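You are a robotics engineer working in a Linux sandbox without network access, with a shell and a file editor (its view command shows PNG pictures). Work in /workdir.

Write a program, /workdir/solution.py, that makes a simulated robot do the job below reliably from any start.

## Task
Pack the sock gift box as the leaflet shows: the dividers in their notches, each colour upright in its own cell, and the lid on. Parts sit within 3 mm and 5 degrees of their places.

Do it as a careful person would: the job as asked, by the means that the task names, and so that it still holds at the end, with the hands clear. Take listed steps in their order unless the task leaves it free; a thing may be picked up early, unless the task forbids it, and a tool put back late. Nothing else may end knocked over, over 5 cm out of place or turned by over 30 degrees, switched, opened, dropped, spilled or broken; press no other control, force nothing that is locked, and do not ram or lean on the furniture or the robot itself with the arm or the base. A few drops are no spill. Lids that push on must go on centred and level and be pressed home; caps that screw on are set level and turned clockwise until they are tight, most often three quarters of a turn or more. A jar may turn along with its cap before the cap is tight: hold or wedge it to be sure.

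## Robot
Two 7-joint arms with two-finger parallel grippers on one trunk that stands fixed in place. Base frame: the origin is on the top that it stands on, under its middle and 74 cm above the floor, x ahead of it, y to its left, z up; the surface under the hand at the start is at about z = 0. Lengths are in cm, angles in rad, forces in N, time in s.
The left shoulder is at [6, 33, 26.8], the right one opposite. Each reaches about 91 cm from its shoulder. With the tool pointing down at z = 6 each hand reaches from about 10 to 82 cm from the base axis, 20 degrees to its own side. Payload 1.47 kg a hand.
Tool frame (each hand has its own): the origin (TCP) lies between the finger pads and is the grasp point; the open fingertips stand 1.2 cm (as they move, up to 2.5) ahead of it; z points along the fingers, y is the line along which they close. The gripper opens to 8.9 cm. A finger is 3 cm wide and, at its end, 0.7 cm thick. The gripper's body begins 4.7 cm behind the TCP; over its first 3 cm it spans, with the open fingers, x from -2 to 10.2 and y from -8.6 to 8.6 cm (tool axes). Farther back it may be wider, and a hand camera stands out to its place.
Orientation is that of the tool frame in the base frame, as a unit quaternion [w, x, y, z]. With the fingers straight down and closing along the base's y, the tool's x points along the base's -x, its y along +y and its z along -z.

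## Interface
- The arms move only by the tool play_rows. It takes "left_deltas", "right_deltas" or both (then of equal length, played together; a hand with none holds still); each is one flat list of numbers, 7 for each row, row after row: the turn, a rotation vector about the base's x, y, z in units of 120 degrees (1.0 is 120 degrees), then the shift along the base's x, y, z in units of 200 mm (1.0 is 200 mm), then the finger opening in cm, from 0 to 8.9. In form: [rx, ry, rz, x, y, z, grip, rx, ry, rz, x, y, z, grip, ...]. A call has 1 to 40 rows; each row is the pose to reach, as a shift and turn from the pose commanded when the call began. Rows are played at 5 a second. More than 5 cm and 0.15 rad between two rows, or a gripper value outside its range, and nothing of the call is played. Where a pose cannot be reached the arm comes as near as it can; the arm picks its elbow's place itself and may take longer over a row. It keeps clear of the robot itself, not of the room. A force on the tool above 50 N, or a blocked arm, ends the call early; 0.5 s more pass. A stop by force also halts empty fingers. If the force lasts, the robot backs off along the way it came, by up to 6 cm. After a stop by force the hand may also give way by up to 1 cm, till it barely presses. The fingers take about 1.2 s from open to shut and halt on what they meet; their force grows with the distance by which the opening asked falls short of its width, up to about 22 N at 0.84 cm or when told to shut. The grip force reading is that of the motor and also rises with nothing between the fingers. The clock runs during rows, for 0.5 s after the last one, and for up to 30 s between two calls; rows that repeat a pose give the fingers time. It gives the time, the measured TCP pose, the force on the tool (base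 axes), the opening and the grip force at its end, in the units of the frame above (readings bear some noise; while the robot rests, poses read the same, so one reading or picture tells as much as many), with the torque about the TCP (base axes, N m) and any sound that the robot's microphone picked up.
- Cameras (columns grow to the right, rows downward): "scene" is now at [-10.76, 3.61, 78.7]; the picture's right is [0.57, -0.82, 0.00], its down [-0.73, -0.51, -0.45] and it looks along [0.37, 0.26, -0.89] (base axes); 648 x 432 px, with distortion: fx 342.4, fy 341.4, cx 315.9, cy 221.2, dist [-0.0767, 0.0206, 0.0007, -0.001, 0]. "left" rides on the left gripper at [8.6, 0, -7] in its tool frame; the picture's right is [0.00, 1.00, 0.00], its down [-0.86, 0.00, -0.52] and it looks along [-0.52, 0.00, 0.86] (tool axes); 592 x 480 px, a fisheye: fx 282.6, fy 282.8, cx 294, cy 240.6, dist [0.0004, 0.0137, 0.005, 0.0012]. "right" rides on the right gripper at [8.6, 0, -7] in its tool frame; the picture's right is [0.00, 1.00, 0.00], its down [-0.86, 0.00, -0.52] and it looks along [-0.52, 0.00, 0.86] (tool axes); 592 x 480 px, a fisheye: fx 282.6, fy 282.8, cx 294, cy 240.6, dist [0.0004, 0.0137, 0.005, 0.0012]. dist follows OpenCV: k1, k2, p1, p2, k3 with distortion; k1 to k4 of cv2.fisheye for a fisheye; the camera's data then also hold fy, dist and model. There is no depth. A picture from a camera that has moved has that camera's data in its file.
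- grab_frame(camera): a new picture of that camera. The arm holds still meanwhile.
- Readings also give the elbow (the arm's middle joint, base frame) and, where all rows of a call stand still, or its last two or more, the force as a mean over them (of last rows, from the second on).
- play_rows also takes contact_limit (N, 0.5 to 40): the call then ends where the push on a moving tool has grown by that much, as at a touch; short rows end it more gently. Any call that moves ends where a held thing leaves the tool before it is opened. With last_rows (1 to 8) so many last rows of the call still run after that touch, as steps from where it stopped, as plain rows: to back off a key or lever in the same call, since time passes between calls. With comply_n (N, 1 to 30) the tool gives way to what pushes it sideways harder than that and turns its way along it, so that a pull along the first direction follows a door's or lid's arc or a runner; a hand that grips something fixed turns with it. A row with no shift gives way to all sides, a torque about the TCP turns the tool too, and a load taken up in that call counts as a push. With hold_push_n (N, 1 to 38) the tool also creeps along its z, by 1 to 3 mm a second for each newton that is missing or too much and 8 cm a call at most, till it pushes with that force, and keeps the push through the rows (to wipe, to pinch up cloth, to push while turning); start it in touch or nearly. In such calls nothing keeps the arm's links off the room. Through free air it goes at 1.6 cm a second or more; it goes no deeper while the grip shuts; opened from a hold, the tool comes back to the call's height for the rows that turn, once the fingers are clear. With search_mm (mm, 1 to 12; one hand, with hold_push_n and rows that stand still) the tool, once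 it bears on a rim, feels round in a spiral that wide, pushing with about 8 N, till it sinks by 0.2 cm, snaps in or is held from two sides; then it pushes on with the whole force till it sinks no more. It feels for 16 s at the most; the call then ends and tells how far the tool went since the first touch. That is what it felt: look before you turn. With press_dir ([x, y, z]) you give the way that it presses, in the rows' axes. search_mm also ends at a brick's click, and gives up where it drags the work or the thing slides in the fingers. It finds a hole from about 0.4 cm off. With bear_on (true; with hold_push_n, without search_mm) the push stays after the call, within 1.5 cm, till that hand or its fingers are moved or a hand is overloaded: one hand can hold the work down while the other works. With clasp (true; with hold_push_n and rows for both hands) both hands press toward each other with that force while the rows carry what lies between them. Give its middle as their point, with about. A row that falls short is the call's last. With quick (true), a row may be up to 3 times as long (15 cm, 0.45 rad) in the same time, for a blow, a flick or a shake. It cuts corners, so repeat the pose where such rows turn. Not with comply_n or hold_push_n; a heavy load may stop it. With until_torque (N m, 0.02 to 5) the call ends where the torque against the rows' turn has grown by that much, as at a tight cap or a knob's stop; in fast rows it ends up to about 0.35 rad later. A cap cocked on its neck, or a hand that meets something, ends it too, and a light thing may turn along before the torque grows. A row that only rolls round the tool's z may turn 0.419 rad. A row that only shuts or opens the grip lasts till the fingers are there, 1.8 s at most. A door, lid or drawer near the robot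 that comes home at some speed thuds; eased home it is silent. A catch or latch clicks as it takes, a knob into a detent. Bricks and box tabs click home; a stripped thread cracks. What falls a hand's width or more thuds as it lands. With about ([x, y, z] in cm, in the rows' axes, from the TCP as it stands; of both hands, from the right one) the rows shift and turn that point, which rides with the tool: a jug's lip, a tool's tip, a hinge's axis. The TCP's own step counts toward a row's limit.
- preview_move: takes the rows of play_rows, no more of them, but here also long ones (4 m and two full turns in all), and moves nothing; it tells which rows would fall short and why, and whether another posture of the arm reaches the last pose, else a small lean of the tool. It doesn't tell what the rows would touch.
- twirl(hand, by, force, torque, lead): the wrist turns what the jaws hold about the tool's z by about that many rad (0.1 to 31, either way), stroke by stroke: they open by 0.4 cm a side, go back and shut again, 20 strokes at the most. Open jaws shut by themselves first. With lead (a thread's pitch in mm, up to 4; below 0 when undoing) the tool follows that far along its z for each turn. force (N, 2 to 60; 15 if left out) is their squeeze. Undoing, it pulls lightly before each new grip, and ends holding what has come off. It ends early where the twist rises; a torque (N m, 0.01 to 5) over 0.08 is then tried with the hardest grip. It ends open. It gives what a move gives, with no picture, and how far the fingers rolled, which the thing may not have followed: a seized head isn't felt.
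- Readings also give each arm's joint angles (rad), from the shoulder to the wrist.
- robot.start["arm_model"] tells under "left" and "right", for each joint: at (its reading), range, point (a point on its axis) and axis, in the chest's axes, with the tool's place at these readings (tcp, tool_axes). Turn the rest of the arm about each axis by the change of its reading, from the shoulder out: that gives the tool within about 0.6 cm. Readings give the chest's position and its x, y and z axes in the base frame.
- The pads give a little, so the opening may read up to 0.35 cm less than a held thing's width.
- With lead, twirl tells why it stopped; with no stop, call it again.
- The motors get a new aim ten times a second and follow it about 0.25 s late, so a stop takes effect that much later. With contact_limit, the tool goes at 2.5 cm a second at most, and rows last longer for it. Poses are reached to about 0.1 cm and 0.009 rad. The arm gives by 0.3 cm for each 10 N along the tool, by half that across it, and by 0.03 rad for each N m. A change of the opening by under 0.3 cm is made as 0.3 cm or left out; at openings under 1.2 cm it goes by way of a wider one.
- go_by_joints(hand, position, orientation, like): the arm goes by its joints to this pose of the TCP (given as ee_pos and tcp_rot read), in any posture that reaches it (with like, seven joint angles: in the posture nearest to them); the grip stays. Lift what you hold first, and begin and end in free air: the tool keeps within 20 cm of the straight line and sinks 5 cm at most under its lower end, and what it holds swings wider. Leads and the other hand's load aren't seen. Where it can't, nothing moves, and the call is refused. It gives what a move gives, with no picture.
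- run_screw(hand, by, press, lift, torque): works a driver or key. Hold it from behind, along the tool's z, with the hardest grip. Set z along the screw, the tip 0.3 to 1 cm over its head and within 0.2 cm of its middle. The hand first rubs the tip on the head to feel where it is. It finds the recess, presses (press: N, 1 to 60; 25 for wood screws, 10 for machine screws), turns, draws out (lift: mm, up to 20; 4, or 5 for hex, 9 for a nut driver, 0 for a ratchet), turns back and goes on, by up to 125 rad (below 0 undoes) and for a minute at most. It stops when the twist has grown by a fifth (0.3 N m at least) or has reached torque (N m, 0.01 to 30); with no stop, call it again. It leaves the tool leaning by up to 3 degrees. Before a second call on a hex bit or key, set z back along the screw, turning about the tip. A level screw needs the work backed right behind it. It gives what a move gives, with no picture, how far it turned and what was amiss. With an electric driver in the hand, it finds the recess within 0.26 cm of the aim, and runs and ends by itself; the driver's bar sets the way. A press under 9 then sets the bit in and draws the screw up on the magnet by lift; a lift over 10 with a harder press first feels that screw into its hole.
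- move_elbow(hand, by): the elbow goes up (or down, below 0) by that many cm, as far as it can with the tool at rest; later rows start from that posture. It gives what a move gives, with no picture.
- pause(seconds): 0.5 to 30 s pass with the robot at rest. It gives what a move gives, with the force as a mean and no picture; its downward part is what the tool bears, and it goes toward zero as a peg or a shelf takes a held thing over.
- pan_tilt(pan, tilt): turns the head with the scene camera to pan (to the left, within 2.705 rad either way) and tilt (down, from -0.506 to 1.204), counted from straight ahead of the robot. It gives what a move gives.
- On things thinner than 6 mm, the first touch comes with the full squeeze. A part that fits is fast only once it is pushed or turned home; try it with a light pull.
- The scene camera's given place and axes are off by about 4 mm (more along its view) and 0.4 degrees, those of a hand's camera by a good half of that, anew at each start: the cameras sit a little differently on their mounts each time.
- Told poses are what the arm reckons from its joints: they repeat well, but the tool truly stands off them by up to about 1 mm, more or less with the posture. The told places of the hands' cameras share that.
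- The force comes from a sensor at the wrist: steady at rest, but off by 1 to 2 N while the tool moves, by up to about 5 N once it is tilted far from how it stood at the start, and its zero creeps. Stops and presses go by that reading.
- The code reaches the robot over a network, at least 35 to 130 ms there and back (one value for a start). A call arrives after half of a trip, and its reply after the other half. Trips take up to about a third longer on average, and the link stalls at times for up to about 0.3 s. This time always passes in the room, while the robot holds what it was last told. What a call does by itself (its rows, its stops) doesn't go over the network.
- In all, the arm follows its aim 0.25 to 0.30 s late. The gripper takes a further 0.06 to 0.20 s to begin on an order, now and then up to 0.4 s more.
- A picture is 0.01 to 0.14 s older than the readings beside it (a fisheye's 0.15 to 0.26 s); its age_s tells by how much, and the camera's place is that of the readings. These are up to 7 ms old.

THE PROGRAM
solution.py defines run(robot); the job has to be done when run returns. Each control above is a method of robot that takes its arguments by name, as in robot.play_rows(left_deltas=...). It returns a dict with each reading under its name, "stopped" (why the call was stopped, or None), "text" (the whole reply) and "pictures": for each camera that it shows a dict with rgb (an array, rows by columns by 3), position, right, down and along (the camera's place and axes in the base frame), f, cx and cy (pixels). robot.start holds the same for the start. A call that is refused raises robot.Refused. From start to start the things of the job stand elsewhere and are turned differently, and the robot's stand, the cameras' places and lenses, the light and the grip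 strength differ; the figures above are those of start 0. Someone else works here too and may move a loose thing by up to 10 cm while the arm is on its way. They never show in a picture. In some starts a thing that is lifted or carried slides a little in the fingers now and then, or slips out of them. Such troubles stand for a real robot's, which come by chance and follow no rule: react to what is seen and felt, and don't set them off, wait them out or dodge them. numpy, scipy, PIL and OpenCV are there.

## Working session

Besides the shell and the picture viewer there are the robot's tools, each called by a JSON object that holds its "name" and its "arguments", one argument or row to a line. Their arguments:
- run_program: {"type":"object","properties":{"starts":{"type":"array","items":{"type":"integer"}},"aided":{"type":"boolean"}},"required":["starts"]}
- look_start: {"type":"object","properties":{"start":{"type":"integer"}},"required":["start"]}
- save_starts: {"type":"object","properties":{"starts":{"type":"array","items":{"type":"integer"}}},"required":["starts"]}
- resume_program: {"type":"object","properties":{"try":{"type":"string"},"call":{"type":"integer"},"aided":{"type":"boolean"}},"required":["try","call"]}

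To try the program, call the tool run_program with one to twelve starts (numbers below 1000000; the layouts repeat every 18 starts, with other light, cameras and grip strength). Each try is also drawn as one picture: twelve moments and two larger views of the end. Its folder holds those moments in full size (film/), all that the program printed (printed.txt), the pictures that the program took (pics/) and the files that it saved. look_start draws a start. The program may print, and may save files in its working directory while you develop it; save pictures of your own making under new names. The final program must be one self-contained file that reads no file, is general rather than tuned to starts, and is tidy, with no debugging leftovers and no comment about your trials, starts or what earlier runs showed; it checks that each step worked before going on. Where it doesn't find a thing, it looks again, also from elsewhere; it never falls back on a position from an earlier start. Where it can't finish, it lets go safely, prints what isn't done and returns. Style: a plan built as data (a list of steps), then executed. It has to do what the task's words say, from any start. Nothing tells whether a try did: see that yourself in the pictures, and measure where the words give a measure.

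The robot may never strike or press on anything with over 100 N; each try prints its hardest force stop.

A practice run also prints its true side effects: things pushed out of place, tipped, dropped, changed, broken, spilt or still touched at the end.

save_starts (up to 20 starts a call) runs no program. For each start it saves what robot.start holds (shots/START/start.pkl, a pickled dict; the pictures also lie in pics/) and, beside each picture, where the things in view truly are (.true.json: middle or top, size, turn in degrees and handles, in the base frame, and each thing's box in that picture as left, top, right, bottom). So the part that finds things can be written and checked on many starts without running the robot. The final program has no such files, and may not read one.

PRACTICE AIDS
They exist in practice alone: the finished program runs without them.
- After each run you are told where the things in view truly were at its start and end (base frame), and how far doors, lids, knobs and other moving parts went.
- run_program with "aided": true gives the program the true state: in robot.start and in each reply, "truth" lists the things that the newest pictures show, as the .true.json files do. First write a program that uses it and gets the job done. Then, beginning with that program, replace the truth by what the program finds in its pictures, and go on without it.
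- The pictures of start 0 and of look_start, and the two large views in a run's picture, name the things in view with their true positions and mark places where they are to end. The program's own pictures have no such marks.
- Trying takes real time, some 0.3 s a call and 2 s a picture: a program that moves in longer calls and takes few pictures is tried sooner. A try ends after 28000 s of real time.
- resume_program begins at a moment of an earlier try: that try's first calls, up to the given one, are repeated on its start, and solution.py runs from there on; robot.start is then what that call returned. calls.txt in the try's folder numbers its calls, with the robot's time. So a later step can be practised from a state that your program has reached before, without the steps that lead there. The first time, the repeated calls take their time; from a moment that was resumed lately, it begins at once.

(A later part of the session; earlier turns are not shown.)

```bash
cd /workdir && cat src/d_arm.py src/z_dev.py; cat build.sh dev/mk.sh dev/mkd.sh dev/sub.py
```

```text
# ------------------------------------------------------------------ the arms


class Trouble(Exception):
    """Something did not go as planned; the step looks afresh and tries again."""


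class Arm:
    """One arm. It moves in polar coordinates round its own base, so that the wrist never has to wind past its stop.

    `reach` is the range of the wrist's distance from the base, `twist` the middle of the range of the hand's
    heading, counted from the direction in which the arm points."""

    def __init__(self, robot, name, reach, twist, rest):
        self.robot, self.name, self.reach, self.twist = robot, name, reach, twist
        self.base = np.add(robot.start["arm_model"][name]["point"][0], robot.start["chest position"])[:2]
        self.rest = self.from_polar([*rest, twist, 0, 0])
        self.eye = Eye()
        self.read(robot.start)
        self.aim, self.opening, self.rest_joints = self.tool, WIDE, None
        self.holding, self.held_width = None, 0

    def read(self, reply):
        w, x, y, z = reply[self.name + "_tcp_rot"]
        self.tool = pose(reply[self.name + "_ee_pos"], Rotation.from_quat([x, y, z, w]).as_rotvec())
        self.width, self.joints = reply[self.name + "_grip_width"], reply[self.name + "_joint angles"]

    def polar(self, tool):
        """Distance, direction, height, heading from that direction, and lean about two axes."""
        dx, dy = tool[:2, 3] - self.base
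        direction = np.arctan2(dy, dx)
        turn = tool @ inverse(tool_down(0, 0, 0))
        heading = np.arctan2(turn[1, 0] - turn[0, 1], turn[0, 0] + turn[1, 1])
        lean = turn_of(flat(0, 0, 0, -heading) @ turn)[:2]
        return np.array([np.hypot(dx, dy), direction, tool[2, 3], self.twist + wrap(heading - direction - self.twist), *lean])

    def from_polar(self, p):
        x, y = self.base + p[0] * np.array([np.cos(p[1]), np.sin(p[1])])
        return flat(x, y, p[2], p[1] + p[3]) @ pose(turn=(p[4], p[5], 0)) @ tool_down(0, 0, 0)

    def above(self, point, height, twist):
        """The pose over a point, or as near to it as the arm reaches with ease."""
        distance, direction = self.polar(tool_down(*point))[:2]
        distance = np.clip(distance, self.reach[0] + 7, self.reach[1] - 7)
        return self.from_polar([distance, direction, height, self.twist + twist, 0, 0])

    def strain(self, tool):
        """How awkward a pose is for the arm: 0 if easy, infinite if out of reach."""
        distance = np.linalg.norm(place(tool, -WRIST * Z)[:2] - self.base)
        spare = min(distance - self.reach[0], self.reach[1] - distance)
        wound = abs(self.polar(tool)[3] - self.twist)
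        if spare < 0 or wound > 2.9:
            return np.inf
        return max(0, 1 - spare / 3) + max(0, wound - 2.2)

    def path(self, targets, step, turn):
        """Poses from the present aim through the targets, at most `step` cm and `turn` rad apart."""
        poses, a = [], self.polar(self.aim)
        for b in map(self.polar, targets):
            d = b - a
            length = np.linalg.norm([d[0], d[1] * max(a[0], b[0]), d[2]])
            angle = np.hypot(d[1] + d[3], np.hypot(d[4], d[5])) + abs(d[1] + d[3]) * np.hypot(d[4], d[5]) / 4
            count = int(np.ceil(max(length / step, angle / turn, 1)))
            poses += [self.from_polar(a + d * k / count) for k in range(1, count + 1)]
            a = b
        return poses

    def rows(self, poses):
        values = [[*turn_of(T @ inverse(self.aim)) / np.radians(120), *(T[:3, 3] - self.aim[:3, 3]) / 20, self.opening]
                  for T in poses]
        return {self.name + "_deltas": np.ravel(values).tolist()}

    def reaches(self, *targets):
        """Whether the robot itself reckons that it can pass through these poses."""
        reply = self.robot.preview_move(**self.rows(self.path(targets, 25, 0.9)))
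        return "fall short" not in reply["text"]

    def move(self, *targets, step=3.5, touch=None):
        """Moves through the targets and comes to rest; with `touch` (N) only until it meets something.
        Tells whether it arrived."""
        poses = self.path(targets, step, 0.12)
        poses += poses[-1:] * 2
        while poses:
            count = 40 if all(apart(T, self.aim)[1] < 2.8 for T in poses[:40]) else 23
            batch, poses = poses[:count], poses[count:]
            reply = self.robot.play_rows(**self.rows(batch), **({"contact_limit": touch} if touch else {}))
            self.read(reply)
            if self.holding and ("left the tool" in (reply["stopped"] or "") or self.width < self.held_width / 2):
                lost, self.holding, self.aim = self.holding, None, self.tool
                lost.lose(self.tool)
                note("SLIP", lost.name, self.name, self.tool[:3, 3])
                raise Trouble(f"the {lost.name} slipped from the fingers")
            if reply["stopped"] or any("out of reach" in key for key in reply):
                row = min(batch, key=lambda T: apart(T, self.tool)[0])
                on_line = touch and apart(row, self.tool)[0] < 0.5
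                self.aim = raised(row, self.tool[2, 3] - row[2, 3]) if on_line else self.tool
                return False
            self.aim = batch[-1]
        if len(targets) > 1:
            self.aim = between(self.aim, self.tool, 0.25 if apart(self.aim, self.tool)[0] < 0.22 else 0.8)
        return True

    def over(self, target, height):
        """The way to a pose: up to that height, across, and down."""
        return [raised(T, max(0, height - T[2, 3])) for T in (self.aim, target)] + [target]

    def travel(self, target, height=CLEAR):
        if not self.move(*self.over(target, height)):
            raise Trouble(f"the {self.name} arm was stopped on its way")

    def feel_way(self, *targets):
        if not self.move(*targets, step=0.5, touch=5):
            raise Trouble(f"the {self.name} hand met something")

    def wipe(self, target, push):
        """Moves to the target while it pushes down with that force (N)."""
        self.read(self.robot.play_rows(**self.rows(self.path([self.aim] * 5 + [target] * 2, 0.5, 0.12)), hold_push_n=push))
        self.aim = self.tool

    def set_opening(self, opening):
        self.opening, self.holding = opening, None
        self.move(self.aim)

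    def grip(self, part, width):
        self.set_opening(0)
        found = self.width
        if abs(found - width) > 0.2:
            self.let_go(found + 1.5)
            raise Trouble(f"the grip on the {part.name} was {found} cm wide")
        self.holding, self.held_width = part, found

    def let_go(self, opening):
        """Eases the grip first, since a light thing can follow one finger through the first stroke."""
        self.set_opening(min(self.width + 0.4, WIDE))
        self.set_opening(min(opening, WIDE))

    def rise(self, height):
        if self.aim[2, 3] < height:
            self.move(raised(self.aim, height - self.aim[2, 3]), step=1.5)

    def take_posture(self, target, joints):
        x, y, z, w = Rotation.from_matrix(target[:3, :3]).as_quat()
        self.read(self.robot.go_by_joints(hand=self.name, position=target[:3, 3].tolist(),
                                          orientation=[float(v) for v in (w, x, y, z)], like=joints))
        self.aim = target if apart(target, self.tool)[0] < 0.3 else self.tool

    def rests(self):
        return apart(self.aim, self.rest)[0] < 1

    def go_to_rest(self):
        """Out of the way, by its joints if the hand is level or cannot go straight. The elbow drifts as the arm works,
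        so it also takes its first posture again."""
        if not self.rests() and (tilt_of(self.aim) < 2 or not self.move(*self.over(self.rest, CLEAR))):
            self.rise(33)
        if np.abs(np.subtract(self.joints, self.rest_joints)).max() > 0.3:
            self.take_posture(self.rest, self.rest_joints)

    def look(self):
        picture = self.robot.grab_frame(camera=self.name)["pictures"][self.name]
        return View(picture, self.eye, [place(self.tool, piece) for piece in finger_pieces(self.width)])


# ---- development only
import pickle as _pickle, time as _time
class _Note:
    r = None; lines = []; seeks = []; hook = None; limit = 900
    def __call__(s, *a):
        if s.r is not None: s.lines.append(' '.join([str(len(s.r._log) - 1)] + [str(x).replace('array', '').replace('np.float64', '') for x in a]))
    def eyes(s, p): _pickle.dump({c: (e.mount, e.table) for c, e in dict(left=p.left.eye, right=p.right.eye, scene=p.eye).items()}, open('eyes.pkl', 'wb'))
    def backdrop(s, p): cv2.imwrite('backdrop.png', np.uint8(np.clip(p.backdrop * 20 + 128, 0, 255))[::-1, ::-1])
    def preview(s, arm, a, b): s('  preview fails', arm.name, arm.polar(a), arm.polar(b), s.r._log[-1][2]['text'][22:150])
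    def truth(s, part, P):
        c = place(P, [0, 0, dict(Divider=1.9, Roll=3.1, Lid=3.2)[type(part).__name__]])
        L = [t for l in s.r._log[-3:] if isinstance(l[2], dict) for t in l[2].get('truth', []) if part.name in t['name']]
        if not L: return ''
        t = min(L[::-1], key=lambda t: np.linalg.norm(c - t['centre']))
        return f"err {c - t['centre']} tilt {t['tilt']} vs {np.degrees(tilt_of(P)):.1f}"
    def in_hand(s, part, arm, P, G):
        D = inverse(arm.tool) @ P @ inverse(G); a = np.degrees(turn_of(D)[1])
        s('  SLID' if abs(a) > 1.5 or abs(D[2, 3]) > .25 else '  in hand', D[:3, 3], '%.1f' % a, s.truth(part, P))
    def check(s, part, seat, P):
        s('  check', None if P is None else ((inverse(seat) @ P)[:3, 3], s.truth(part, P)))
    def seek(s, p, part, views, site):
        T = [(t['centre'], t['yaw'], t['tilt']) for t in s.r.truth if part.name in t['name'] and np.linalg.norm(np.subtract(t['centre'], site)[:2]) < 25 and t['centre'][2] != 2.3]
        P = part.pose
        s('  SEEK', part.name, site, None if P is None else (place(P, [0, 0, dict(Divider=1.9, Roll=3.1, Lid=3.2)[type(part).__name__]]), round(np.degrees(tilt_of(P)))), 'truth', T)
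        s.seeks.append(dict(n=len(views), i=len(s.r._log) - 1, name=part.name, site=site, others=p.others(part), box=p.box.pose)); _pickle.dump(s.seeks, open('seeks.pkl', 'wb'))
note = _Note()
class _Logged:
    def __init__(s, robot):
        s._r, s.start, s.Refused, s._log = robot, robot.start, robot.Refused, []
        s.truth = {}
        if 'arm_model' not in s.start:
            s.start = dict(robot.pause(seconds=0.5), arm_model={h: dict(point=[[6, y, -26.8]]) for h, y in (('left', 33), ('right', -33))})
        s._note('start', {}, s.start)
    def _note(s, name, kw, rep):
        s._log.append((name, kw, {k: ({c: {a: b for a, b in p.items() if a != 'rgb'} for c, p in v.items()} if k == 'pictures' else v) for k, v in rep.items()}))
        if rep.get('truth'): s.truth = rep['truth']
    def __getattr__(s, name):
        def call(**kw):
            if len(s._log) > note.limit: raise SystemError('too many calls')
            try:
                rep = (note.hook and note.hook(s._r, name, kw)) or getattr(s._r, name)(**kw)
            except s.Refused as e:
                s._log.append((name, kw, str(e))); raise
            s._note(name, kw, rep)
            return rep
        return call
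_run = run
def run(robot):
    np.set_printoptions(precision=2, suppress=True, linewidth=200)
    note.r = r = _Logged(robot); note.lines = []; note.seeks = []
    try:
        _run(r)
    finally:
        _pickle.dump(r._log, open('log.pkl', 'wb')); open('notes.txt', 'w').write('\n'.join(note.lines) + '\n')
        print('cpu %.0f' % _time.process_time())
cat src/a_core.py src/b_fit.py src/c_parts.py src/d_arm.py src/e_pack.py $1 src/z_dev.py > solution.py
# build with emulated drops: sh dev/mk.sh "{4:(1,.5)}"
sh build.sh; cat dev/drop.py >> solution.py; echo "note.hook = _Dropper($1); note.limit = ${2:-1500}" >> solution.py
sh dev/mk.sh "$1" $2
cat >> solution.py <<'F'
_pack = Packer.pack
def _only_dividers(s, part):
    if isinstance(part, Divider): return _pack(s, part)
Packer.pack = _only_dividers; Packer.recheck = lambda s: None
F
python -c "import ast;ast.parse(open('solution.py').read())"
def sub(path, a, b):
    path='src/'+dict(a='a_core',b='b_fit',c='c_parts',d='d_arm',e='e_pack',z='z_dev')[path]+'.py'
    s=open(path).read(); assert s.count(a)==1,(path,a,s.count(a)); open(path,'w').write(s.replace(a,b))
```

```bash
cd /workdir && sed -n 1,310p src/e_pack.py
```

```text
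# ------------------------------------------------------------------- packing

LOOKOUTS = [tool_down(24, 54, 21), tool_down(24, 56, 21, np.pi / 2), tool_down(34, 50, 21), tool_down(30, 25, 21)]
SITES = [np.array([28, y, 0]) for y in (30, 52, 5, -20)]    # from over these, the hands see the whole work area
# How the hands stand to pass a part: the right one level, the left one over its fingertips with the camera turned away.
EXCHANGE = {"right": tool_down(29.5, 19.5, 23.5, -2, -np.pi / 2), "left": tool_down(29.5, 19.5, 23.5, -2)}


class Way:
    """How a part is to be moved: by which arm, with which grip, and where to (`spot`, or else its seat), turned how.

    Once the part is taken, `source` is the tool's pose at that moment and `held` the part's pose in the tool's frame."""

    def __init__(self, cost, arm, grip, turn, spot):
        self.cost, self.arm, self.grip, self.turn, self.spot = cost, arm, grip, turn, spot
        self.source, self.held, self.troubles = None, None, 0


class Packer:
    def __init__(self, robot, parts):
        self.robot, self.parts, self.box, self.eye, self.way = robot, parts, Box(), Eye(), None
        self.left = Arm(robot, "left", (13, 49), np.radians(-25), (30, np.radians(80), 22))
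        self.right = Arm(robot, "right", (24, 69), -np.pi, (32, np.radians(-15), 28))
        self.arms = self.left, self.right
        self.backdrop, self.rack, self.failed_grips = np.full(GROUND.shape[:2], np.inf), [], []
        self.fixtures = [(flat(*arm.base), (0, 0, 6, 40)) for arm in self.arms] + [(flat(0, 0), (0, 0, 4, 80))]

    # Getting ready

    def get_ready(self):
        """Brings both arms into their working postures, clear of the scene camera's sight."""
        for arm in self.arms:
            arm.rise(33)
        self.right.take_posture(self.right.rest, [-0.26, -0.3, 0, 2.2, 0, 1.3, 0])
        self.left.take_posture(tool_down(12, 68, 33), [-1.4, -0.3, 0, 2.2, 0, 1.3, 1.7])
        self.left.take_posture(self.left.rest, [0.2, -0.4, -1.3, 2.15, 2.7, -1.15, 0.1])    # wrist turned over, to reach close in
        for arm in self.arms:
            arm.rest_joints = arm.joints
        self.robot.pan_tilt(pan=0.4, tilt=1.1)

    def find_box(self):
        self.survey()
        for lookout in reversed(LOOKOUTS):
            if self.box.pose is not None:
                return
            self.left.travel(lookout)
            self.box.pose = self.box.find(self.left.look())
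        raise Trouble("the box was not found")

    def calibrate(self, arm):
        """Looks at the box from four sides, and finds the seat of the camera that makes the pictures agree."""
        self.make_way(arm)
        views = []
        for height, twist in (22, 0), (13, -1.4), (13, 0), (13, 1.4):
            arm.travel(arm.above(self.box.pose[:3, 3], height, twist), 13)
            views.append(arm.look())
            self.see_box(views[-1])
        rims = [Evidence(view, view.rgb[..., 1],
                         lambda x, view=view: (place(level_change(self.box.pose, x), RIM_OUTLINE), view.camera(x[3:])))
                for view in views]
        for shift in lattice((0, 0.5, -0.5), (0, 0.5, -0.5)):
            x = fit(rims, [1, 1, 0.1, 0.3, 0.3, 0.3, 0.005, 0.005, 0.005], (13, 9, 6, 4, 2, 2), [0, 0, 0, *shift, 0, 0, 0, 0])
            note("calibrated", arm.name, x * 10, [(int(e.hits(x).sum()), int(e.inside.sum())) for e in rims])
            if all(rim.hits(x).sum() > 0.7 * rim.inside.sum() for rim in rims):
                arm.eye.mount, self.box.pose = x[3:], level_change(self.box.pose, x)
                note.eyes(self)
                return
        raise Trouble(f"the {arm.name} camera's pictures of the box do not agree")

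    def make_way(self, working=None):
        for arm in self.arms:
            if arm is not working:
                arm.go_to_rest()

    # Looking

    def loose(self):
        return [part for part in self.parts if part not in self.box.contents]

    def standing(self, but=None):
        """The solids of the loose parts whose poses are known."""
        return [(part.pose, part.shape) for part in self.loose() if part is not but and part.pose is not None]

    def others(self, part):
        """The solids of all else that is known, the box apart."""
        return self.fixtures + self.standing(part) + [(self.box.pose @ other.seat, other.shape) for other in self.box.contents]

    def find_standing(self, part, view):
        """The part's pose if it stands as it should outside the box, or None."""
        alike = [(other.pose, other.shape) for other in self.loose()
                 if other is not part and other.pose is not None and not isinstance(other, Roll)]
        return part.find(view, (clearance(GROUND + 2 * Z, self.fixtures + [self.box.solid()] + alike) > 1) & (self.backdrop > 0))

    def see_box(self, view):
        covers = [(arm.tool @ self.way.held, Roll.shape) for arm in self.arms if isinstance(arm.holding, Roll)]
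        found = self.box.see(view, covers)
        if found is None:
            self.survey()
            raise Trouble("the box is not in sight")
        if apart(found, self.box.pose)[0] > 1.5: note("BOX MOVED", self.box.pose[:2, 3], found[:2, 3])
        self.box.pose = found

    def survey(self):
        """Notes roughly where the box, the lid and the loose rolls are now."""
        self.make_way()
        view = View(self.robot.grab_frame(camera="scene")["pictures"]["scene"], self.eye)
        box = self.box.see(view)
        if box is not None and (self.box.pose is None or apart(box, self.box.pose)[0] > 1.5):
            if self.box.pose is not None: note("BOX MOVED (scene)", self.box.pose[:2, 3], box[:2, 3])
            self.box.pose = box
        for part in reversed(self.loose()) if self.box.pose is not None else ():
            unsuited = isinstance(part, Divider) or part.pose is not None and (part.fallen(part.pose) or self.box.holds(part.pose))
            found = None if unsuited else self.find_standing(part, view)
            if found is not None and (part.pose is None or apart(found, part.pose)[0] > 2):
                if part.pose is not None: note("MOVED (scene)", part.name, part.pose[:2, 3], found[:2, 3])
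                part.pose = found
        return view

    def map_backdrop(self):
        """Notes how far each place is from the big things that stand beyond the work, such as the leaflet and cartons."""
        view = self.survey()
        tone = view.at(cv2.GaussianBlur(view.tone, (0, 0), 1.5), GROUND)
        covered = ((np.abs(tone[..., :2]).max(-1) > 0.07) | (tone[..., 2] > 0.2)) & (GROUND[..., 0] > 42)
        covered &= in_sight(view, GROUND.reshape(-1, 3), self.standing()).reshape(covered.shape)
        covered = cv2.morphologyEx(np.uint8(covered), cv2.MORPH_OPEN, np.ones((5, 9)))
        self.backdrop = cv2.distanceTransform(1 - covered, cv2.DIST_L2, 3) - cv2.distanceTransform(covered, cv2.DIST_L2, 3)
        note.backdrop(self)

    def look_over(self, part, view):
        """Looks for the part where it should stand. Dividers look alike, so all loose ones are told apart afresh."""
        kin = [other for other in self.loose() if isinstance(part, Divider) and isinstance(other, Divider) and other is not part]
        for other in kin:
            other.pose = None if other.pose is None else other.refine(view, other.pose)
        for other in sorted(kin + [part], key=lambda other: -other.shape[0]):
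            if other.pose is None:
                other.pose = self.find_standing(other, view)
                if isinstance(other, Divider) and other.pose is not None and clearance(other.pose[None, :3, 3], self.rack)[0] > 0:
                    self.rack.append((raised(other.pose, -other.pose[2, 3]), SLOT_SHAPE))

    def face(self, site, heading, height=21):
        """A picture of a site, taken in about that heading by whichever hand gets there easily, or None."""
        options = [(self.cost(arm, tool, 0, self.fixtures) + back / 5 + abs(turn) + 0.5 * arm.rests(), arm, tool)
                   for arm in self.arms for turn in (0, 0.5, -0.5) for back in (0, 7, 14)
                   for tool in [flat(*site[:2], 0, heading + turn) @ tool_down(-back, 0, height)]]
        for cost, arm, tool in sorted(options, key=lambda option: option[0]):
            if cost < 6:
                self.make_way(arm)
                arm.opening = 0
                if arm.reaches(*arm.over(tool, height)):
                    arm.travel(tool, height)
                    return arm.look()
        return None

    def seek(self, part, site):
        """Looks round a site for the part, however it may lie. Unless it is seen to stand as it should,
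        a second round follows, about where it seems to be."""
        views, guesses = [], [self.box.pose @ other.seat for other in self.loose() if other.shape == part.shape]
        for headings in (0, -2.1, 2.1), (1, 3.1, -1):
            fresh = [view for view in (self.face(site, heading) for heading in headings) if view]
            views += fresh
            if not isinstance(part, Divider):
                guesses = [T for T in (self.find_standing(part, view) for view in fresh) if T is not None] + guesses
                found = part.confirmed(views, guesses)
                if found is not None:
                    part.pose = found
                    note.seek(self, part, views, site)
                    return
            found = part.seek(views, site, self.backdrop > 2, self.others(part)) if len(views) > 1 else None
            if found is not None:
                part.pose, site = found, found[:3, 3]
            note.seek(self, part, views, site)

    def locate(self, part):
        """Finds the part: where it was lost, else where such parts stand, else anywhere."""
        if isinstance(part, Divider) and part.pose is not None and lies(part.pose):
            part.lose(part.pose)
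        if part.pose is None and part.near is not None:
            self.seek(part, part.near)
        elif part.pose is not None and not isinstance(part, Divider):
            self.survey()
        if part.pose is None and not isinstance(part, Divider):
            self.survey()
        for lookout in LOOKOUTS:
            if part.pose is None:
                self.make_way(self.left)
                self.left.travel(lookout)
                self.look_over(part, self.left.look())
        for site in SITES:
            if part.pose is None:
                self.seek(part, site)
        part.near = None
        if part.pose is None:
            raise Trouble(f"the {part.name} was not found")

    def prefer_standing(self, part):
        """If a divider has fallen against a like one that still stands, that one goes first."""
        if isinstance(part, Divider) and lies(part.pose):
            fallen, core = part.pose, place(backed(part.pose, -part.HEIGHT / 2), part.core)
            for other in self.loose():
                if other.shape == part.shape and other.pose is not None and not lies(other.pose):
                    if clearance(core, [(other.pose, other.shape)]).min() < 4 and core[:, 2].mean() < other.pose[2, 3] + 3:
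                        part.pose, other.pose = other.pose, fallen
                        return

    def post_watcher(self, part):
        """The right hand's camera watches a divider from the side, since the left one sees it only edge on."""
        x, y = (self.box.pose @ part.seat)[:2, 3]
        post = tool_down(x + 7, y - 21.5, 16, np.pi)
        if isinstance(part, Divider) and apart(post, self.right.aim)[0] > 2:
            self.right.opening = 0
            self.right.move(*self.right.over(post, CLEAR))

    def views_of_seat(self, arm, part):
        """Pictures of the part's seat, the first by that arm, all brought to agree on where the box is."""
        views = [arm.look()]
        self.see_box(views[0])
        if isinstance(part, Divider):
            self.post_watcher(part)
            views.append(self.right.look())
            box = self.box.refine(views[1], self.box.pose)
            if box is not None:
                views[1].told = self.box.pose @ inverse(box) @ views[1].told
        return views

    def sits(self, part):
        """Whether a part that was let go over its seat sits there."""
        seat = self.box.pose @ part.seat
        if part.near is None or np.linalg.norm(part.near[:2] - seat[:2, 3]) > 5:
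            return False
        arm = min(self.arms, key=lambda arm: apart(arm.aim, seat)[0])
        if np.linalg.norm((arm.aim - seat)[:2, 3]) > 8:
            arm = self.left
            self.make_way(arm)
            arm.travel(arm.above(seat[:3, 3], 16, 0), 19)
        views = self.views_of_seat(arm, part)
        seat = self.box.pose @ part.seat
        found = part.seated(views, seat)
        note.check(part, seat, found)
        return found is not None and apart(found, seat)[0] < 0.22 and apart(found, seat)[1] < 0.06

    # Choosing a way

    def arms_for(self, part):
        return self.arms if isinstance(part, Roll) else [self.left]

    def solids(self, part):
        """What the hand has to keep clear of while it moves that part."""
        table = flat(0, 0, -10.5), (200, 200, 0, 10)
        return self.others(part) + self.rack + [table] + ([self.box.solid()] if isinstance(part, Roll) else self.box.walls())

    def cost(self, arm, tool, opening, solids):
        """How awkward and tight a pose is, and whether it has led to trouble before."""
        strain = arm.strain(tool)
        if strain == np.inf:
            return strain
        body, fingers = place(tool, HAND_BODY), place(tool, np.vstack(finger_pieces(opening)))
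        gap, room = clearance(fingers, solids).min(), clearance(body, solids).min()
        if min(gap, room) < 0:
            return np.inf
        room = min(room, clearance(body, self.fixtures).min() - 1.5)
        backdrop = on_map(self.backdrop, np.vstack([body, fingers])).min()
        failures = sum(apart(tool, T)[0] < 3 for T in self.failed_grips if turned_alike(tool, T))
        return strain + 3 * max(0, 0.8 - gap) + 0.3 * max(0, 3 - room) + max(0, 4 - backdrop) ** 2 / 4 + 3 * failures

    def goal(self, part, way):
        return (self.box.pose @ part.seat if way.spot is None else way.spot) @ way.turn

    def opening_for(self, part, start):
        if isinstance(part, Divider) and lies(start):
            return part.HEIGHT + 1.2
        return part.release if self.box.holds(start) and not part.fallen(start) else part.opening

    @staticmethod
    def grips_for(part, arm, start, spot):
        return part.lying_grips.get(arm.name, ()) if lies(start) else part.grips if spot is None else part.relay_grips

    def ways(self, part, arm, grips, start, spot):
        """All ways for that arm from a start to a spot, or else to the seat."""
        solids, goal = self.solids(part), self.box.pose @ part.seat if spot is None else spot

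        def holds(T, grip, opening, entry=()):
            for turn in part.turns:
                tool = T @ turn @ grip
                cost = max(self.cost(arm, each, opening, solids) for each in [tool] + [T @ turn @ step @ grip for step in entry])
                if cost < np.inf:
                    yield cost + 2 * (np.pi - tilt_of(tool)), arm.polar(tool)[3], turn

        for cost, grip in grips:
            picks = holds(start, grip, self.opening_for(part, start))
            puts = holds(goal, grip, part.release, part.entry(grip)[1:3] if spot is None else ())
            for (cost_1, twist_1, turn_1), (cost_2, twist_2, turn_2) in itertools.product(picks, puts):
                yield Way(cost + cost_1 + cost_2 + 0.1 * abs(twist_1 - twist_2), arm, turn_1 @ grip, turn_2 @ turn_1.T, spot)

    def best_way(self, part, start, spot=None):
        """The easiest way that the robot itself reckons it can go, or None."""
        ways = [way for arm in self.arms_for(part) for way in self.ways(part, arm, self.grips_for(part, arm, start, spot), start, spot)]
        ways.sort(key=lambda way: way.cost)
        while ways:
            best, arm = ways[0], ways[0].arm
            pick, put = start @ best.grip, self.goal(part, best) @ best.grip
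            entry = [self.goal(part, best) @ T @ best.grip for T in part.entry(best.grip)] if spot is None else []
            if not arm.reaches(*arm.over(pick, CLEAR)):
                ways = [way for way in ways if way.arm is not arm or not turned_alike(way.grip, best.grip)]
            elif not arm.reaches(*arm.over(pick, CLEAR), raised(pick, 8), raised(put, 8), *entry, put):
                ways = [way for way in ways if way.arm is not arm or not turned_alike(way.turn @ way.grip, best.turn @ best.grip)]
            else:
                note(part.name, arm.name, "cost %.1f" % best.cost, "relay" if spot is not None else "")
                return best
```

```bash
cd /workdir && sed -n 311,610p src/e_pack.py; cat dev/drop.py
```

```text
        return None

    def free_spots(self, part):
        """Places on the table with room for a roll, the roomiest and nearest to the box first."""
        places = level_grid(1, 1, (27, 18), (16, 34)).reshape(-1, 3)
        room = clearance(places, self.others(part) + [self.box.solid()])
        merit = np.minimum(room, 6) - 0.05 * np.linalg.norm(places - (self.box.pose @ flat(20, 0))[:3, 3], axis=1)
        for _ in range(10):
            best = np.where(room > 3.3, merit, -np.inf).argmax()
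            if room[best] > 3.3:
                yield flat(*places[best, :2])
            room[np.linalg.norm(places - places[best], axis=1) < 5] = 0

    def choose(self, part):
        """A way to the seat. Failing that, a roll goes by a free spot, and what has fallen over is only lifted, to be stood up."""
        self.make_way()
        way = None if part.fallen(part.pose) else self.best_way(part, part.pose)
        if way is None and part.passed_on(part.pose):
            way = self.best_way(part, part.pose, raised(part.pose, 8))
        by_spot = isinstance(part, Roll) and not lies(part.pose) and (way is None or way.cost > 5)
        for spot in self.free_spots(part) if by_spot else ():
            onward = self.best_way(part, spot)
            relay = onward and self.best_way(part, part.pose, spot)
            if relay:
                way = relay if way is None or relay.cost + onward.cost + 1 < way.cost else way
                break
        return way

    # Moving a part

    def drag_clear(self, part):
        """Slides a fallen part with the shut fingertips away from what leaves the fingers no room round it.
        Tells whether that could be done."""
        middle, solids = backed(part.pose, -part.shape[3] / 2), self.others(part) + self.rack + self.box.walls()
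        shifts = level_grid(0, 1, (0, 0), (12, 12)).reshape(-1, 3)
        swept = place(middle, part.core) + np.linspace(0, 1, 13)[:, None, None, None] * shifts[:, None]
        backdrop = on_map(self.backdrop, swept.reshape(-1, 3)).reshape(swept.shape[:-1])
        room = np.minimum(np.minimum(clearance(swept, solids), backdrop) - part.shape[2], 4)
        merit = room[-1].mean(1) - 0.05 * np.linalg.norm(shifts, axis=1) - 9 * (room.min((0, 2)) < min(room[0].min() - 0.1, 0.5))
        shift = pose(shifts[merit.argmax()])
        tips = [tool_down(*middle[:3, 3] + (part.shape[2] + fingertip(0) + 0.3) * Z, yaw_of(middle) + turn) for turn in (0, np.pi)]
        options = [(max(self.cost(arm, raised(T, 2), 0, solids) for T in (tool, shift @ tool)), arm, tool) for arm in self.arms for tool in tips]
        cost, arm, tool = min(options, key=lambda option: option[0])
        note("  DRAG", shift[:2, 3], arm.name, cost)
        if cost == np.inf or np.linalg.norm(shift[:3, 3]) < 1.5:
            return False
        part.lose(middle)
        arm.opening = 0
        arm.travel(raised(tool, CLEAR - tool[2, 3]))
        arm.feel_way(raised(tool, 4))
        arm.move(raised(tool, -1), step=0.25, touch=2)
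        arm.wipe(shift @ arm.aim, 3)
        part.lose(arm.aim)
        arm.rise(CLEAR)
        return True

    def pick(self, part, way):
        """Takes the part and lifts it."""
        arm, stands = way.arm, part.pose
        part.lose(stands)
        arm.opening = self.opening_for(part, stands)
        lookout = raised(backed(stands @ way.grip, 2.5), 3.5)
        self.failed_grips.append(stands @ way.grip)
        arm.travel(raised(lookout, max(0, CLEAR - lookout[2, 3])))
        arm.feel_way(lookout)
        self.failed_grips.pop()
        if not part.fallen(stands) and not part.passed_on(stands):
            self.post_watcher(part)
            seen = part.refine(arm.look(), stands)
            if seen is None or apart(seen, stands)[0] > 3:
                raise Trouble(f"the {part.name} is not where it was")
            stands = min((seen @ turn for turn in part.turns), key=lambda T: apart(T, stands)[1])
        tool, by_edges = stands @ way.grip, isinstance(part, Divider) and lies(stands)
        self.failed_grips.append(tool)
        arm.feel_way(raised(backed(tool, 2.5), 2.5), backed(tool, 2.5))
        arm.move(backed(tool, -0.7 * by_edges), step=0.25 if by_edges else 0.5, touch=2 if by_edges else 5)
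        if arm.aim[2, 3] > tool[2, 3] + 0.4:
            raise Trouble(f"the fingers met something on the way to the {part.name}")
        if by_edges:
            arm.move(raised(arm.aim, 0.15))
        elif way.spot is None or lies(stands):
            seen = part.at_grip(arm.look(), stands)
            if seen is None or apart(seen, stands)[0] > 0.25: note("  at grip", None if seen is None else (inverse(stands) @ seen)[:3, 3])
            if seen is None or apart(seen, stands)[0] > 0.6:
                part.pose = seen if lies(stands) else None
                raise Trouble(f"the {part.name} is not between the fingers as expected")
            stands = seen
        arm.grip(part, part.HEIGHT if by_edges else part.width)
        self.failed_grips.pop()
        held = inverse(arm.aim) @ stands
        way.source, way.held, self.way = arm.aim, pose((0, -(held @ way.grip)[1, 3], 0)) @ held, way
        arm.move(raised(arm.aim, 1.5), raised(arm.aim, 7.8), step=1)
        if arm.aim[2, 3] < way.source[2, 3] + 5:
            raise Trouble(f"the {part.name} could not be lifted")

    def hover(self, part, way):
        """Brings the part over its seat. Gives its pose in the tool's frame, seen together with the box."""
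        arm, held = way.arm, way.held
        for _ in range(4):
            end = self.goal(part, way) @ inverse(held)
            if np.linalg.norm((end - arm.aim)[:2, 3]) > 2:
                arm.travel(raised(end, 7.4), end[2, 3] + 7.4)
            arm.feel_way(*arm.over(raised(end, part.approach), end[2, 3] + part.approach))
            found = part.in_hand(self.views_of_seat(arm, part), arm.tool @ way.held, arm.tool)
            if found is None:
                note("  IN HAND: none")
                raise Trouble(f"the {part.name} cannot be made out in the hand")
            note.in_hand(part, arm, found, way.held)
            held = inverse(arm.tool) @ found
            shift, turn = apart(self.goal(part, way) @ inverse(held), end)
            if shift < 0.5 and turn < 0.03:
                break
        return held

    def lower(self, part, way, held, nudge):
        """Lowers the part along its entry and pushes it home. Tells whether it got there."""
        arm, poses = way.arm, part.entry(way.grip, way.troubles)
        entry = [self.goal(part, way) @ flat(*nudge) @ T @ inverse(held) for T in poses]
        end = raised(entry[-1], -poses[-1][2, 3])
        if not arm.move(entry[0], step=0.6, touch=5):
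            note("  STOPPED early", arm.tool[2, 3] - end[2, 3])
            return False
        for T in entry[1:]:
            if not any(arm.move(T, step=0.18, touch=push) for push in part.pushes):
                note("  STOPPED in entry", arm.tool[:3, 3] - T[:3, 3], arm.tool[2, 3] - end[2, 3])
                return False
        for push in part.pushes:
            arm.move(raised(end, -0.6), step=0.18, touch=push)
            if arm.tool[2, 3] - end[2, 3] > 0.2: note("  STOPPED %.2f" % (arm.tool[2, 3] - end[2, 3]), nudge, push)
        return arm.tool[2, 3] - end[2, 3] < 0.3

    def draw_box_clear(self, part, arm):
        """Slides the box by a seated divider, if it stands so near an arm's base that hands and lid have little room."""
        shifts = level_grid(0, 0.5, (0, 0), (2.5, 2.5)).reshape(-1, 3)
        outline = place(self.box.pose, lattice(np.linspace(-12.25, 12.25, 11), (-6.45, -3, 0, 3, 6.45), [1])) + shifts[:, None]
        merit = (np.minimum(clearance(outline, self.fixtures).min(1), 4.5) - 0.6 * np.linalg.norm(shifts, axis=1) +
                 3 * np.minimum(clearance(outline, self.standing(part)).min(1), 2))
        shift = pose(shifts[merit.argmax()])
        if shift[:3, 3].any():
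            note("  DRAW", shift[:2, 3])
            before = arm.aim
            arm.move(shift @ before, step=0.2, touch=10)
            self.box.pose = flat(*(arm.aim - before)[:2, 3]) @ self.box.pose

    def put_in(self, part, way):
        for nudge in part.nudges:
            if self.lower(part, way, self.hover(part, way), nudge):
                if isinstance(part, Divider):
                    self.draw_box_clear(part, way.arm)
                part.lose(self.goal(part, way))
                way.arm.let_go(part.release)
                way.arm.rise(way.arm.aim[2, 3] + 7)
                return
            way.troubles += 1
        raise Trouble(f"the {part.name} does not go in")

    @staticmethod
    def set_down(arm, tool):
        """Lowers what the hand holds at that pose of the tool until it bears, and lets it go."""
        arm.travel(raised(tool, 7.8), tool[2, 3] + 7.8)
        if arm.move(raised(tool, 2.5), step=0.6, touch=4):
            arm.move(raised(tool, -1), step=0.2, touch=4)
        arm.let_go(arm.width + 1.5)
        arm.rise(arm.aim[2, 3] + 9)

    def relay(self, part, way):
        self.set_down(way.arm, self.goal(part, way) @ inverse(way.held))
        part.pose = way.spot

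    @staticmethod
    def pass_on(part, giver, taker, tool):
        """The taker comes along its fingers to that pose and takes the part over."""
        taker.opening = min(part.width + 3.2, WIDE)
        taker.travel(backed(tool, 6), tool[2, 3])
        taker.feel_way(tool)
        taker.grip(part, part.width)
        giver.let_go(giver.width + 2)
        giver.move(backed(giver.aim, 6), step=1)

    def pass_to_right(self, part, held):
        """The right hand takes the end of a part that the left holds lying, and rolls back until its camera is on top."""
        rolled = lambda angle: EXCHANGE["right"] @ pose(turn=(0, 0, angle))
        options = [(angle, rolled(angle) @ inverse(held @ turn @ part.end_grip)) for angle in np.linspace(-2, 2, 41) for turn in part.turns]
        angle, tool = min(options, key=lambda option: apart(option[1], EXCHANGE["left"])[1] + abs(option[0]) / 10)
        self.left.travel(tool, tool[2, 3])
        self.pass_on(part, self.left, self.right, rolled(angle))
        self.right.move(*(rolled(angle * share) for share in np.linspace(1, 0, 7)))

    def stand_up(self, part, way):
        """Passes a part that was taken lying from hand to hand, until one of them can carry it on upright."""
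        giver = way.arm
        taker = self.right if giver is self.left and isinstance(part, Roll) else self.left
        self.make_way()
        self.right.take_posture(raised(backed(EXCHANGE["right"], 6), 9), [1.14, 0, 0, 2.4, 0, -0.9, 0])
        if giver is self.left:
            self.pass_to_right(part, way.held)
        else:
            self.right.travel(EXCHANGE["right"])
        start = self.right.aim @ (inverse(part.end_grip) if giver is self.left else way.held)
        spots = self.free_spots(part) if isinstance(part, Roll) else [None]
        grips = [(cost, grip) for cost, grip in part.grips if grip[2, 2] < -0.99]
        ways = [way for spot in spots for way in self.ways(part, taker, grips, start, spot)
                if apart(start @ way.grip, EXCHANGE[taker.name])[1] < 0.14 and way.grip[0, 3] >= 0]
        if not ways:
            raise Trouble(f"no arm can carry the {part.name} on")
        onward = min(ways, key=lambda way: way.cost)
        if taker is self.left:
            self.pass_on(part, self.right, self.left, start @ onward.grip)
        onward.source = way.source if onward.spot is None else self.goal(part, onward) @ onward.grip
        onward.held, self.way = inverse(onward.grip), onward
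        self.make_way(taker)

    # The steps

    def pack(self, part):
        """Moves the part until it is seen to sit in its seat."""
        for _ in range(8):
            if not any(arm.holding for arm in self.arms):
                if self.sits(part):
                    return self.box.contents.append(part)
                self.locate(part)
                self.prefer_standing(part)
                way = self.choose(part)
                if part.passed_on(part.pose) and (way is None or way.cost > 2.5 and lies(part.pose)) and self.drag_clear(part):
                    continue
                if way is None:
                    part.lose(part.pose)
                    raise Trouble(f"no arm reaches the {part.name} and its place")
                self.pick(part, way)
            move = self.put_in if self.way.spot is None else self.stand_up if part.passed_on(self.way.spot) else self.relay
            move(part, self.way)
        raise Trouble(f"the {part.name} does not sit right")

    def recheck(self):
        """Looks once more at all rolls before the lid goes on, and packs again what has been disturbed."""
        view = self.face(place(self.box.pose, 2 * Y), yaw_of(self.box.pose) + np.pi / 2, 15)
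        if view is None:
            raise Trouble("no hand gets a view of the box")
        self.see_box(view)
        for part in [part for part in self.box.contents if isinstance(part, Roll)]:
            seat = self.box.pose @ part.seat
            found = part.refine(view, seat)
            note.check(part, seat, found)
            if found is None or apart(found, seat)[0] > 0.25:
                note("RECHECK", part.name)
                self.box.contents.remove(part)
                part.lose(seat)
        for part in self.loose():
            if isinstance(part, Roll):
                self.pack(part)

    def back_off(self, for_good=False):
        """Takes the arms to their rest. A part is kept in hand through one trouble; else it is put back."""
        self.robot.pause(seconds=1.5)
        for arm in self.arms:
            arm.move(arm.aim)
            if arm.opening == 0 and arm.width > 0.15:
                part, carrier = arm.holding, self.way is not None and arm is self.way.arm
                if carrier:
                    self.way.troubles += 1
                if for_good or not part or not carrier or self.way.troubles > 1:
                    self.set_down(arm, self.way.source if carrier else raised(arm.aim, -8))
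                    if part:
                        part.lose(arm.aim)
            arm.rise(19)
        self.make_way()

    def attempt(self, action, *arguments):
        """Does one step, several times if need be. Gives None, or what kept it from being done."""
        reason = None
        for _ in range(6):
            try:
                if reason:
                    self.back_off()
                action(*arguments)
                return None
            except (Trouble, self.robot.Refused) as trouble:
                note("TROUBLE", trouble)
                reason = str(trouble)
        return reason


def run(robot):
    parts = [Divider("long divider", flat(0, 0, FLOOR), 23.5)]
    parts += [Divider("short divider", flat(x * PITCH, 0, FLOOR, np.pi / 2), 11.9) for x in (1, 0, -1)]
    parts += [Roll(colour, flat((k % 4 - 1.5) * PITCH, (0.5 - k // 4) * PITCH, FLOOR)) for k, colour in enumerate(COLOURS)]
    lid = Lid("lid", flat(0, 0, SHOULDER))
    packer = Packer(robot, parts + [lid])
    note.packer = packer
    plan = [(packer.get_ready,), (packer.find_box,), (packer.calibrate, packer.right), (packer.calibrate, packer.left), (packer.map_backdrop,)]
    plan += [(packer.pack, part) for part in parts] + [(packer.recheck,), (packer.pack, lid), (packer.survey,)]
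    for step in plan:
        if packer.attempt(*step):
            note("FAILED", step[0].__name__, [getattr(a, "name", "") for a in step[1:]])
            print("FAILED")
            packer.attempt(packer.back_off, True)
            break


# ---- development only: emulated drops
class _Dropper:
    """groups: list of (indices to choose from, how many, share of drops that come in the lift)"""
    def __init__(s, groups): s.groups, s.plan, s.n, s.last = groups, None, 0, None
    def __call__(s, r, name, kw):
        if s.plan is None:
            g = np.random.default_rng(int(abs(r.start['left_ee_pos'][0] * 1000 + r.start['right_ee_pos'][1] * 77777)) + int(r.start['pictures']['scene']['rgb'].sum()))
            s.plan = {int(i): ((0, g.uniform(.65, 1)) if g.random() < p else (1, g.uniform(.05, .95))) for idx, n, p in s.groups for i in g.choice(idx, n, False)}
            note('DROPS', s.plan)
        if name != 'play_rows': return None
        p = note.packer
        for arm in p.arms:
            key = arm.name + '_deltas'
            if key in kw and arm.holding:
                i = p.parts.index(arm.holding)
                if s.last is not p.way: s.last, s.n = p.way, -1
                s.n += 1
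                if i in s.plan and s.n >= s.plan[i][0]:
                    rows = np.reshape(kw[key], (-1, 7)).copy()
                    k = int(s.plan.pop(i)[1] * (len(rows) - 3))
                    rows = rows[:k + 3]; rows[k:, 6] = min(arm.width + 2.5, 8.9)
                    r.play_rows(**{key: rows.ravel().tolist()})
                    r.pause(seconds=1)
                    rep = r.play_rows(**{key: [0, 0, 0, 0, 0, 0, 0] * 2})
                    note('DROP', arm.holding.name, s.n, k, rep[arm.name + '_ee_pos'])
                    return rep
```

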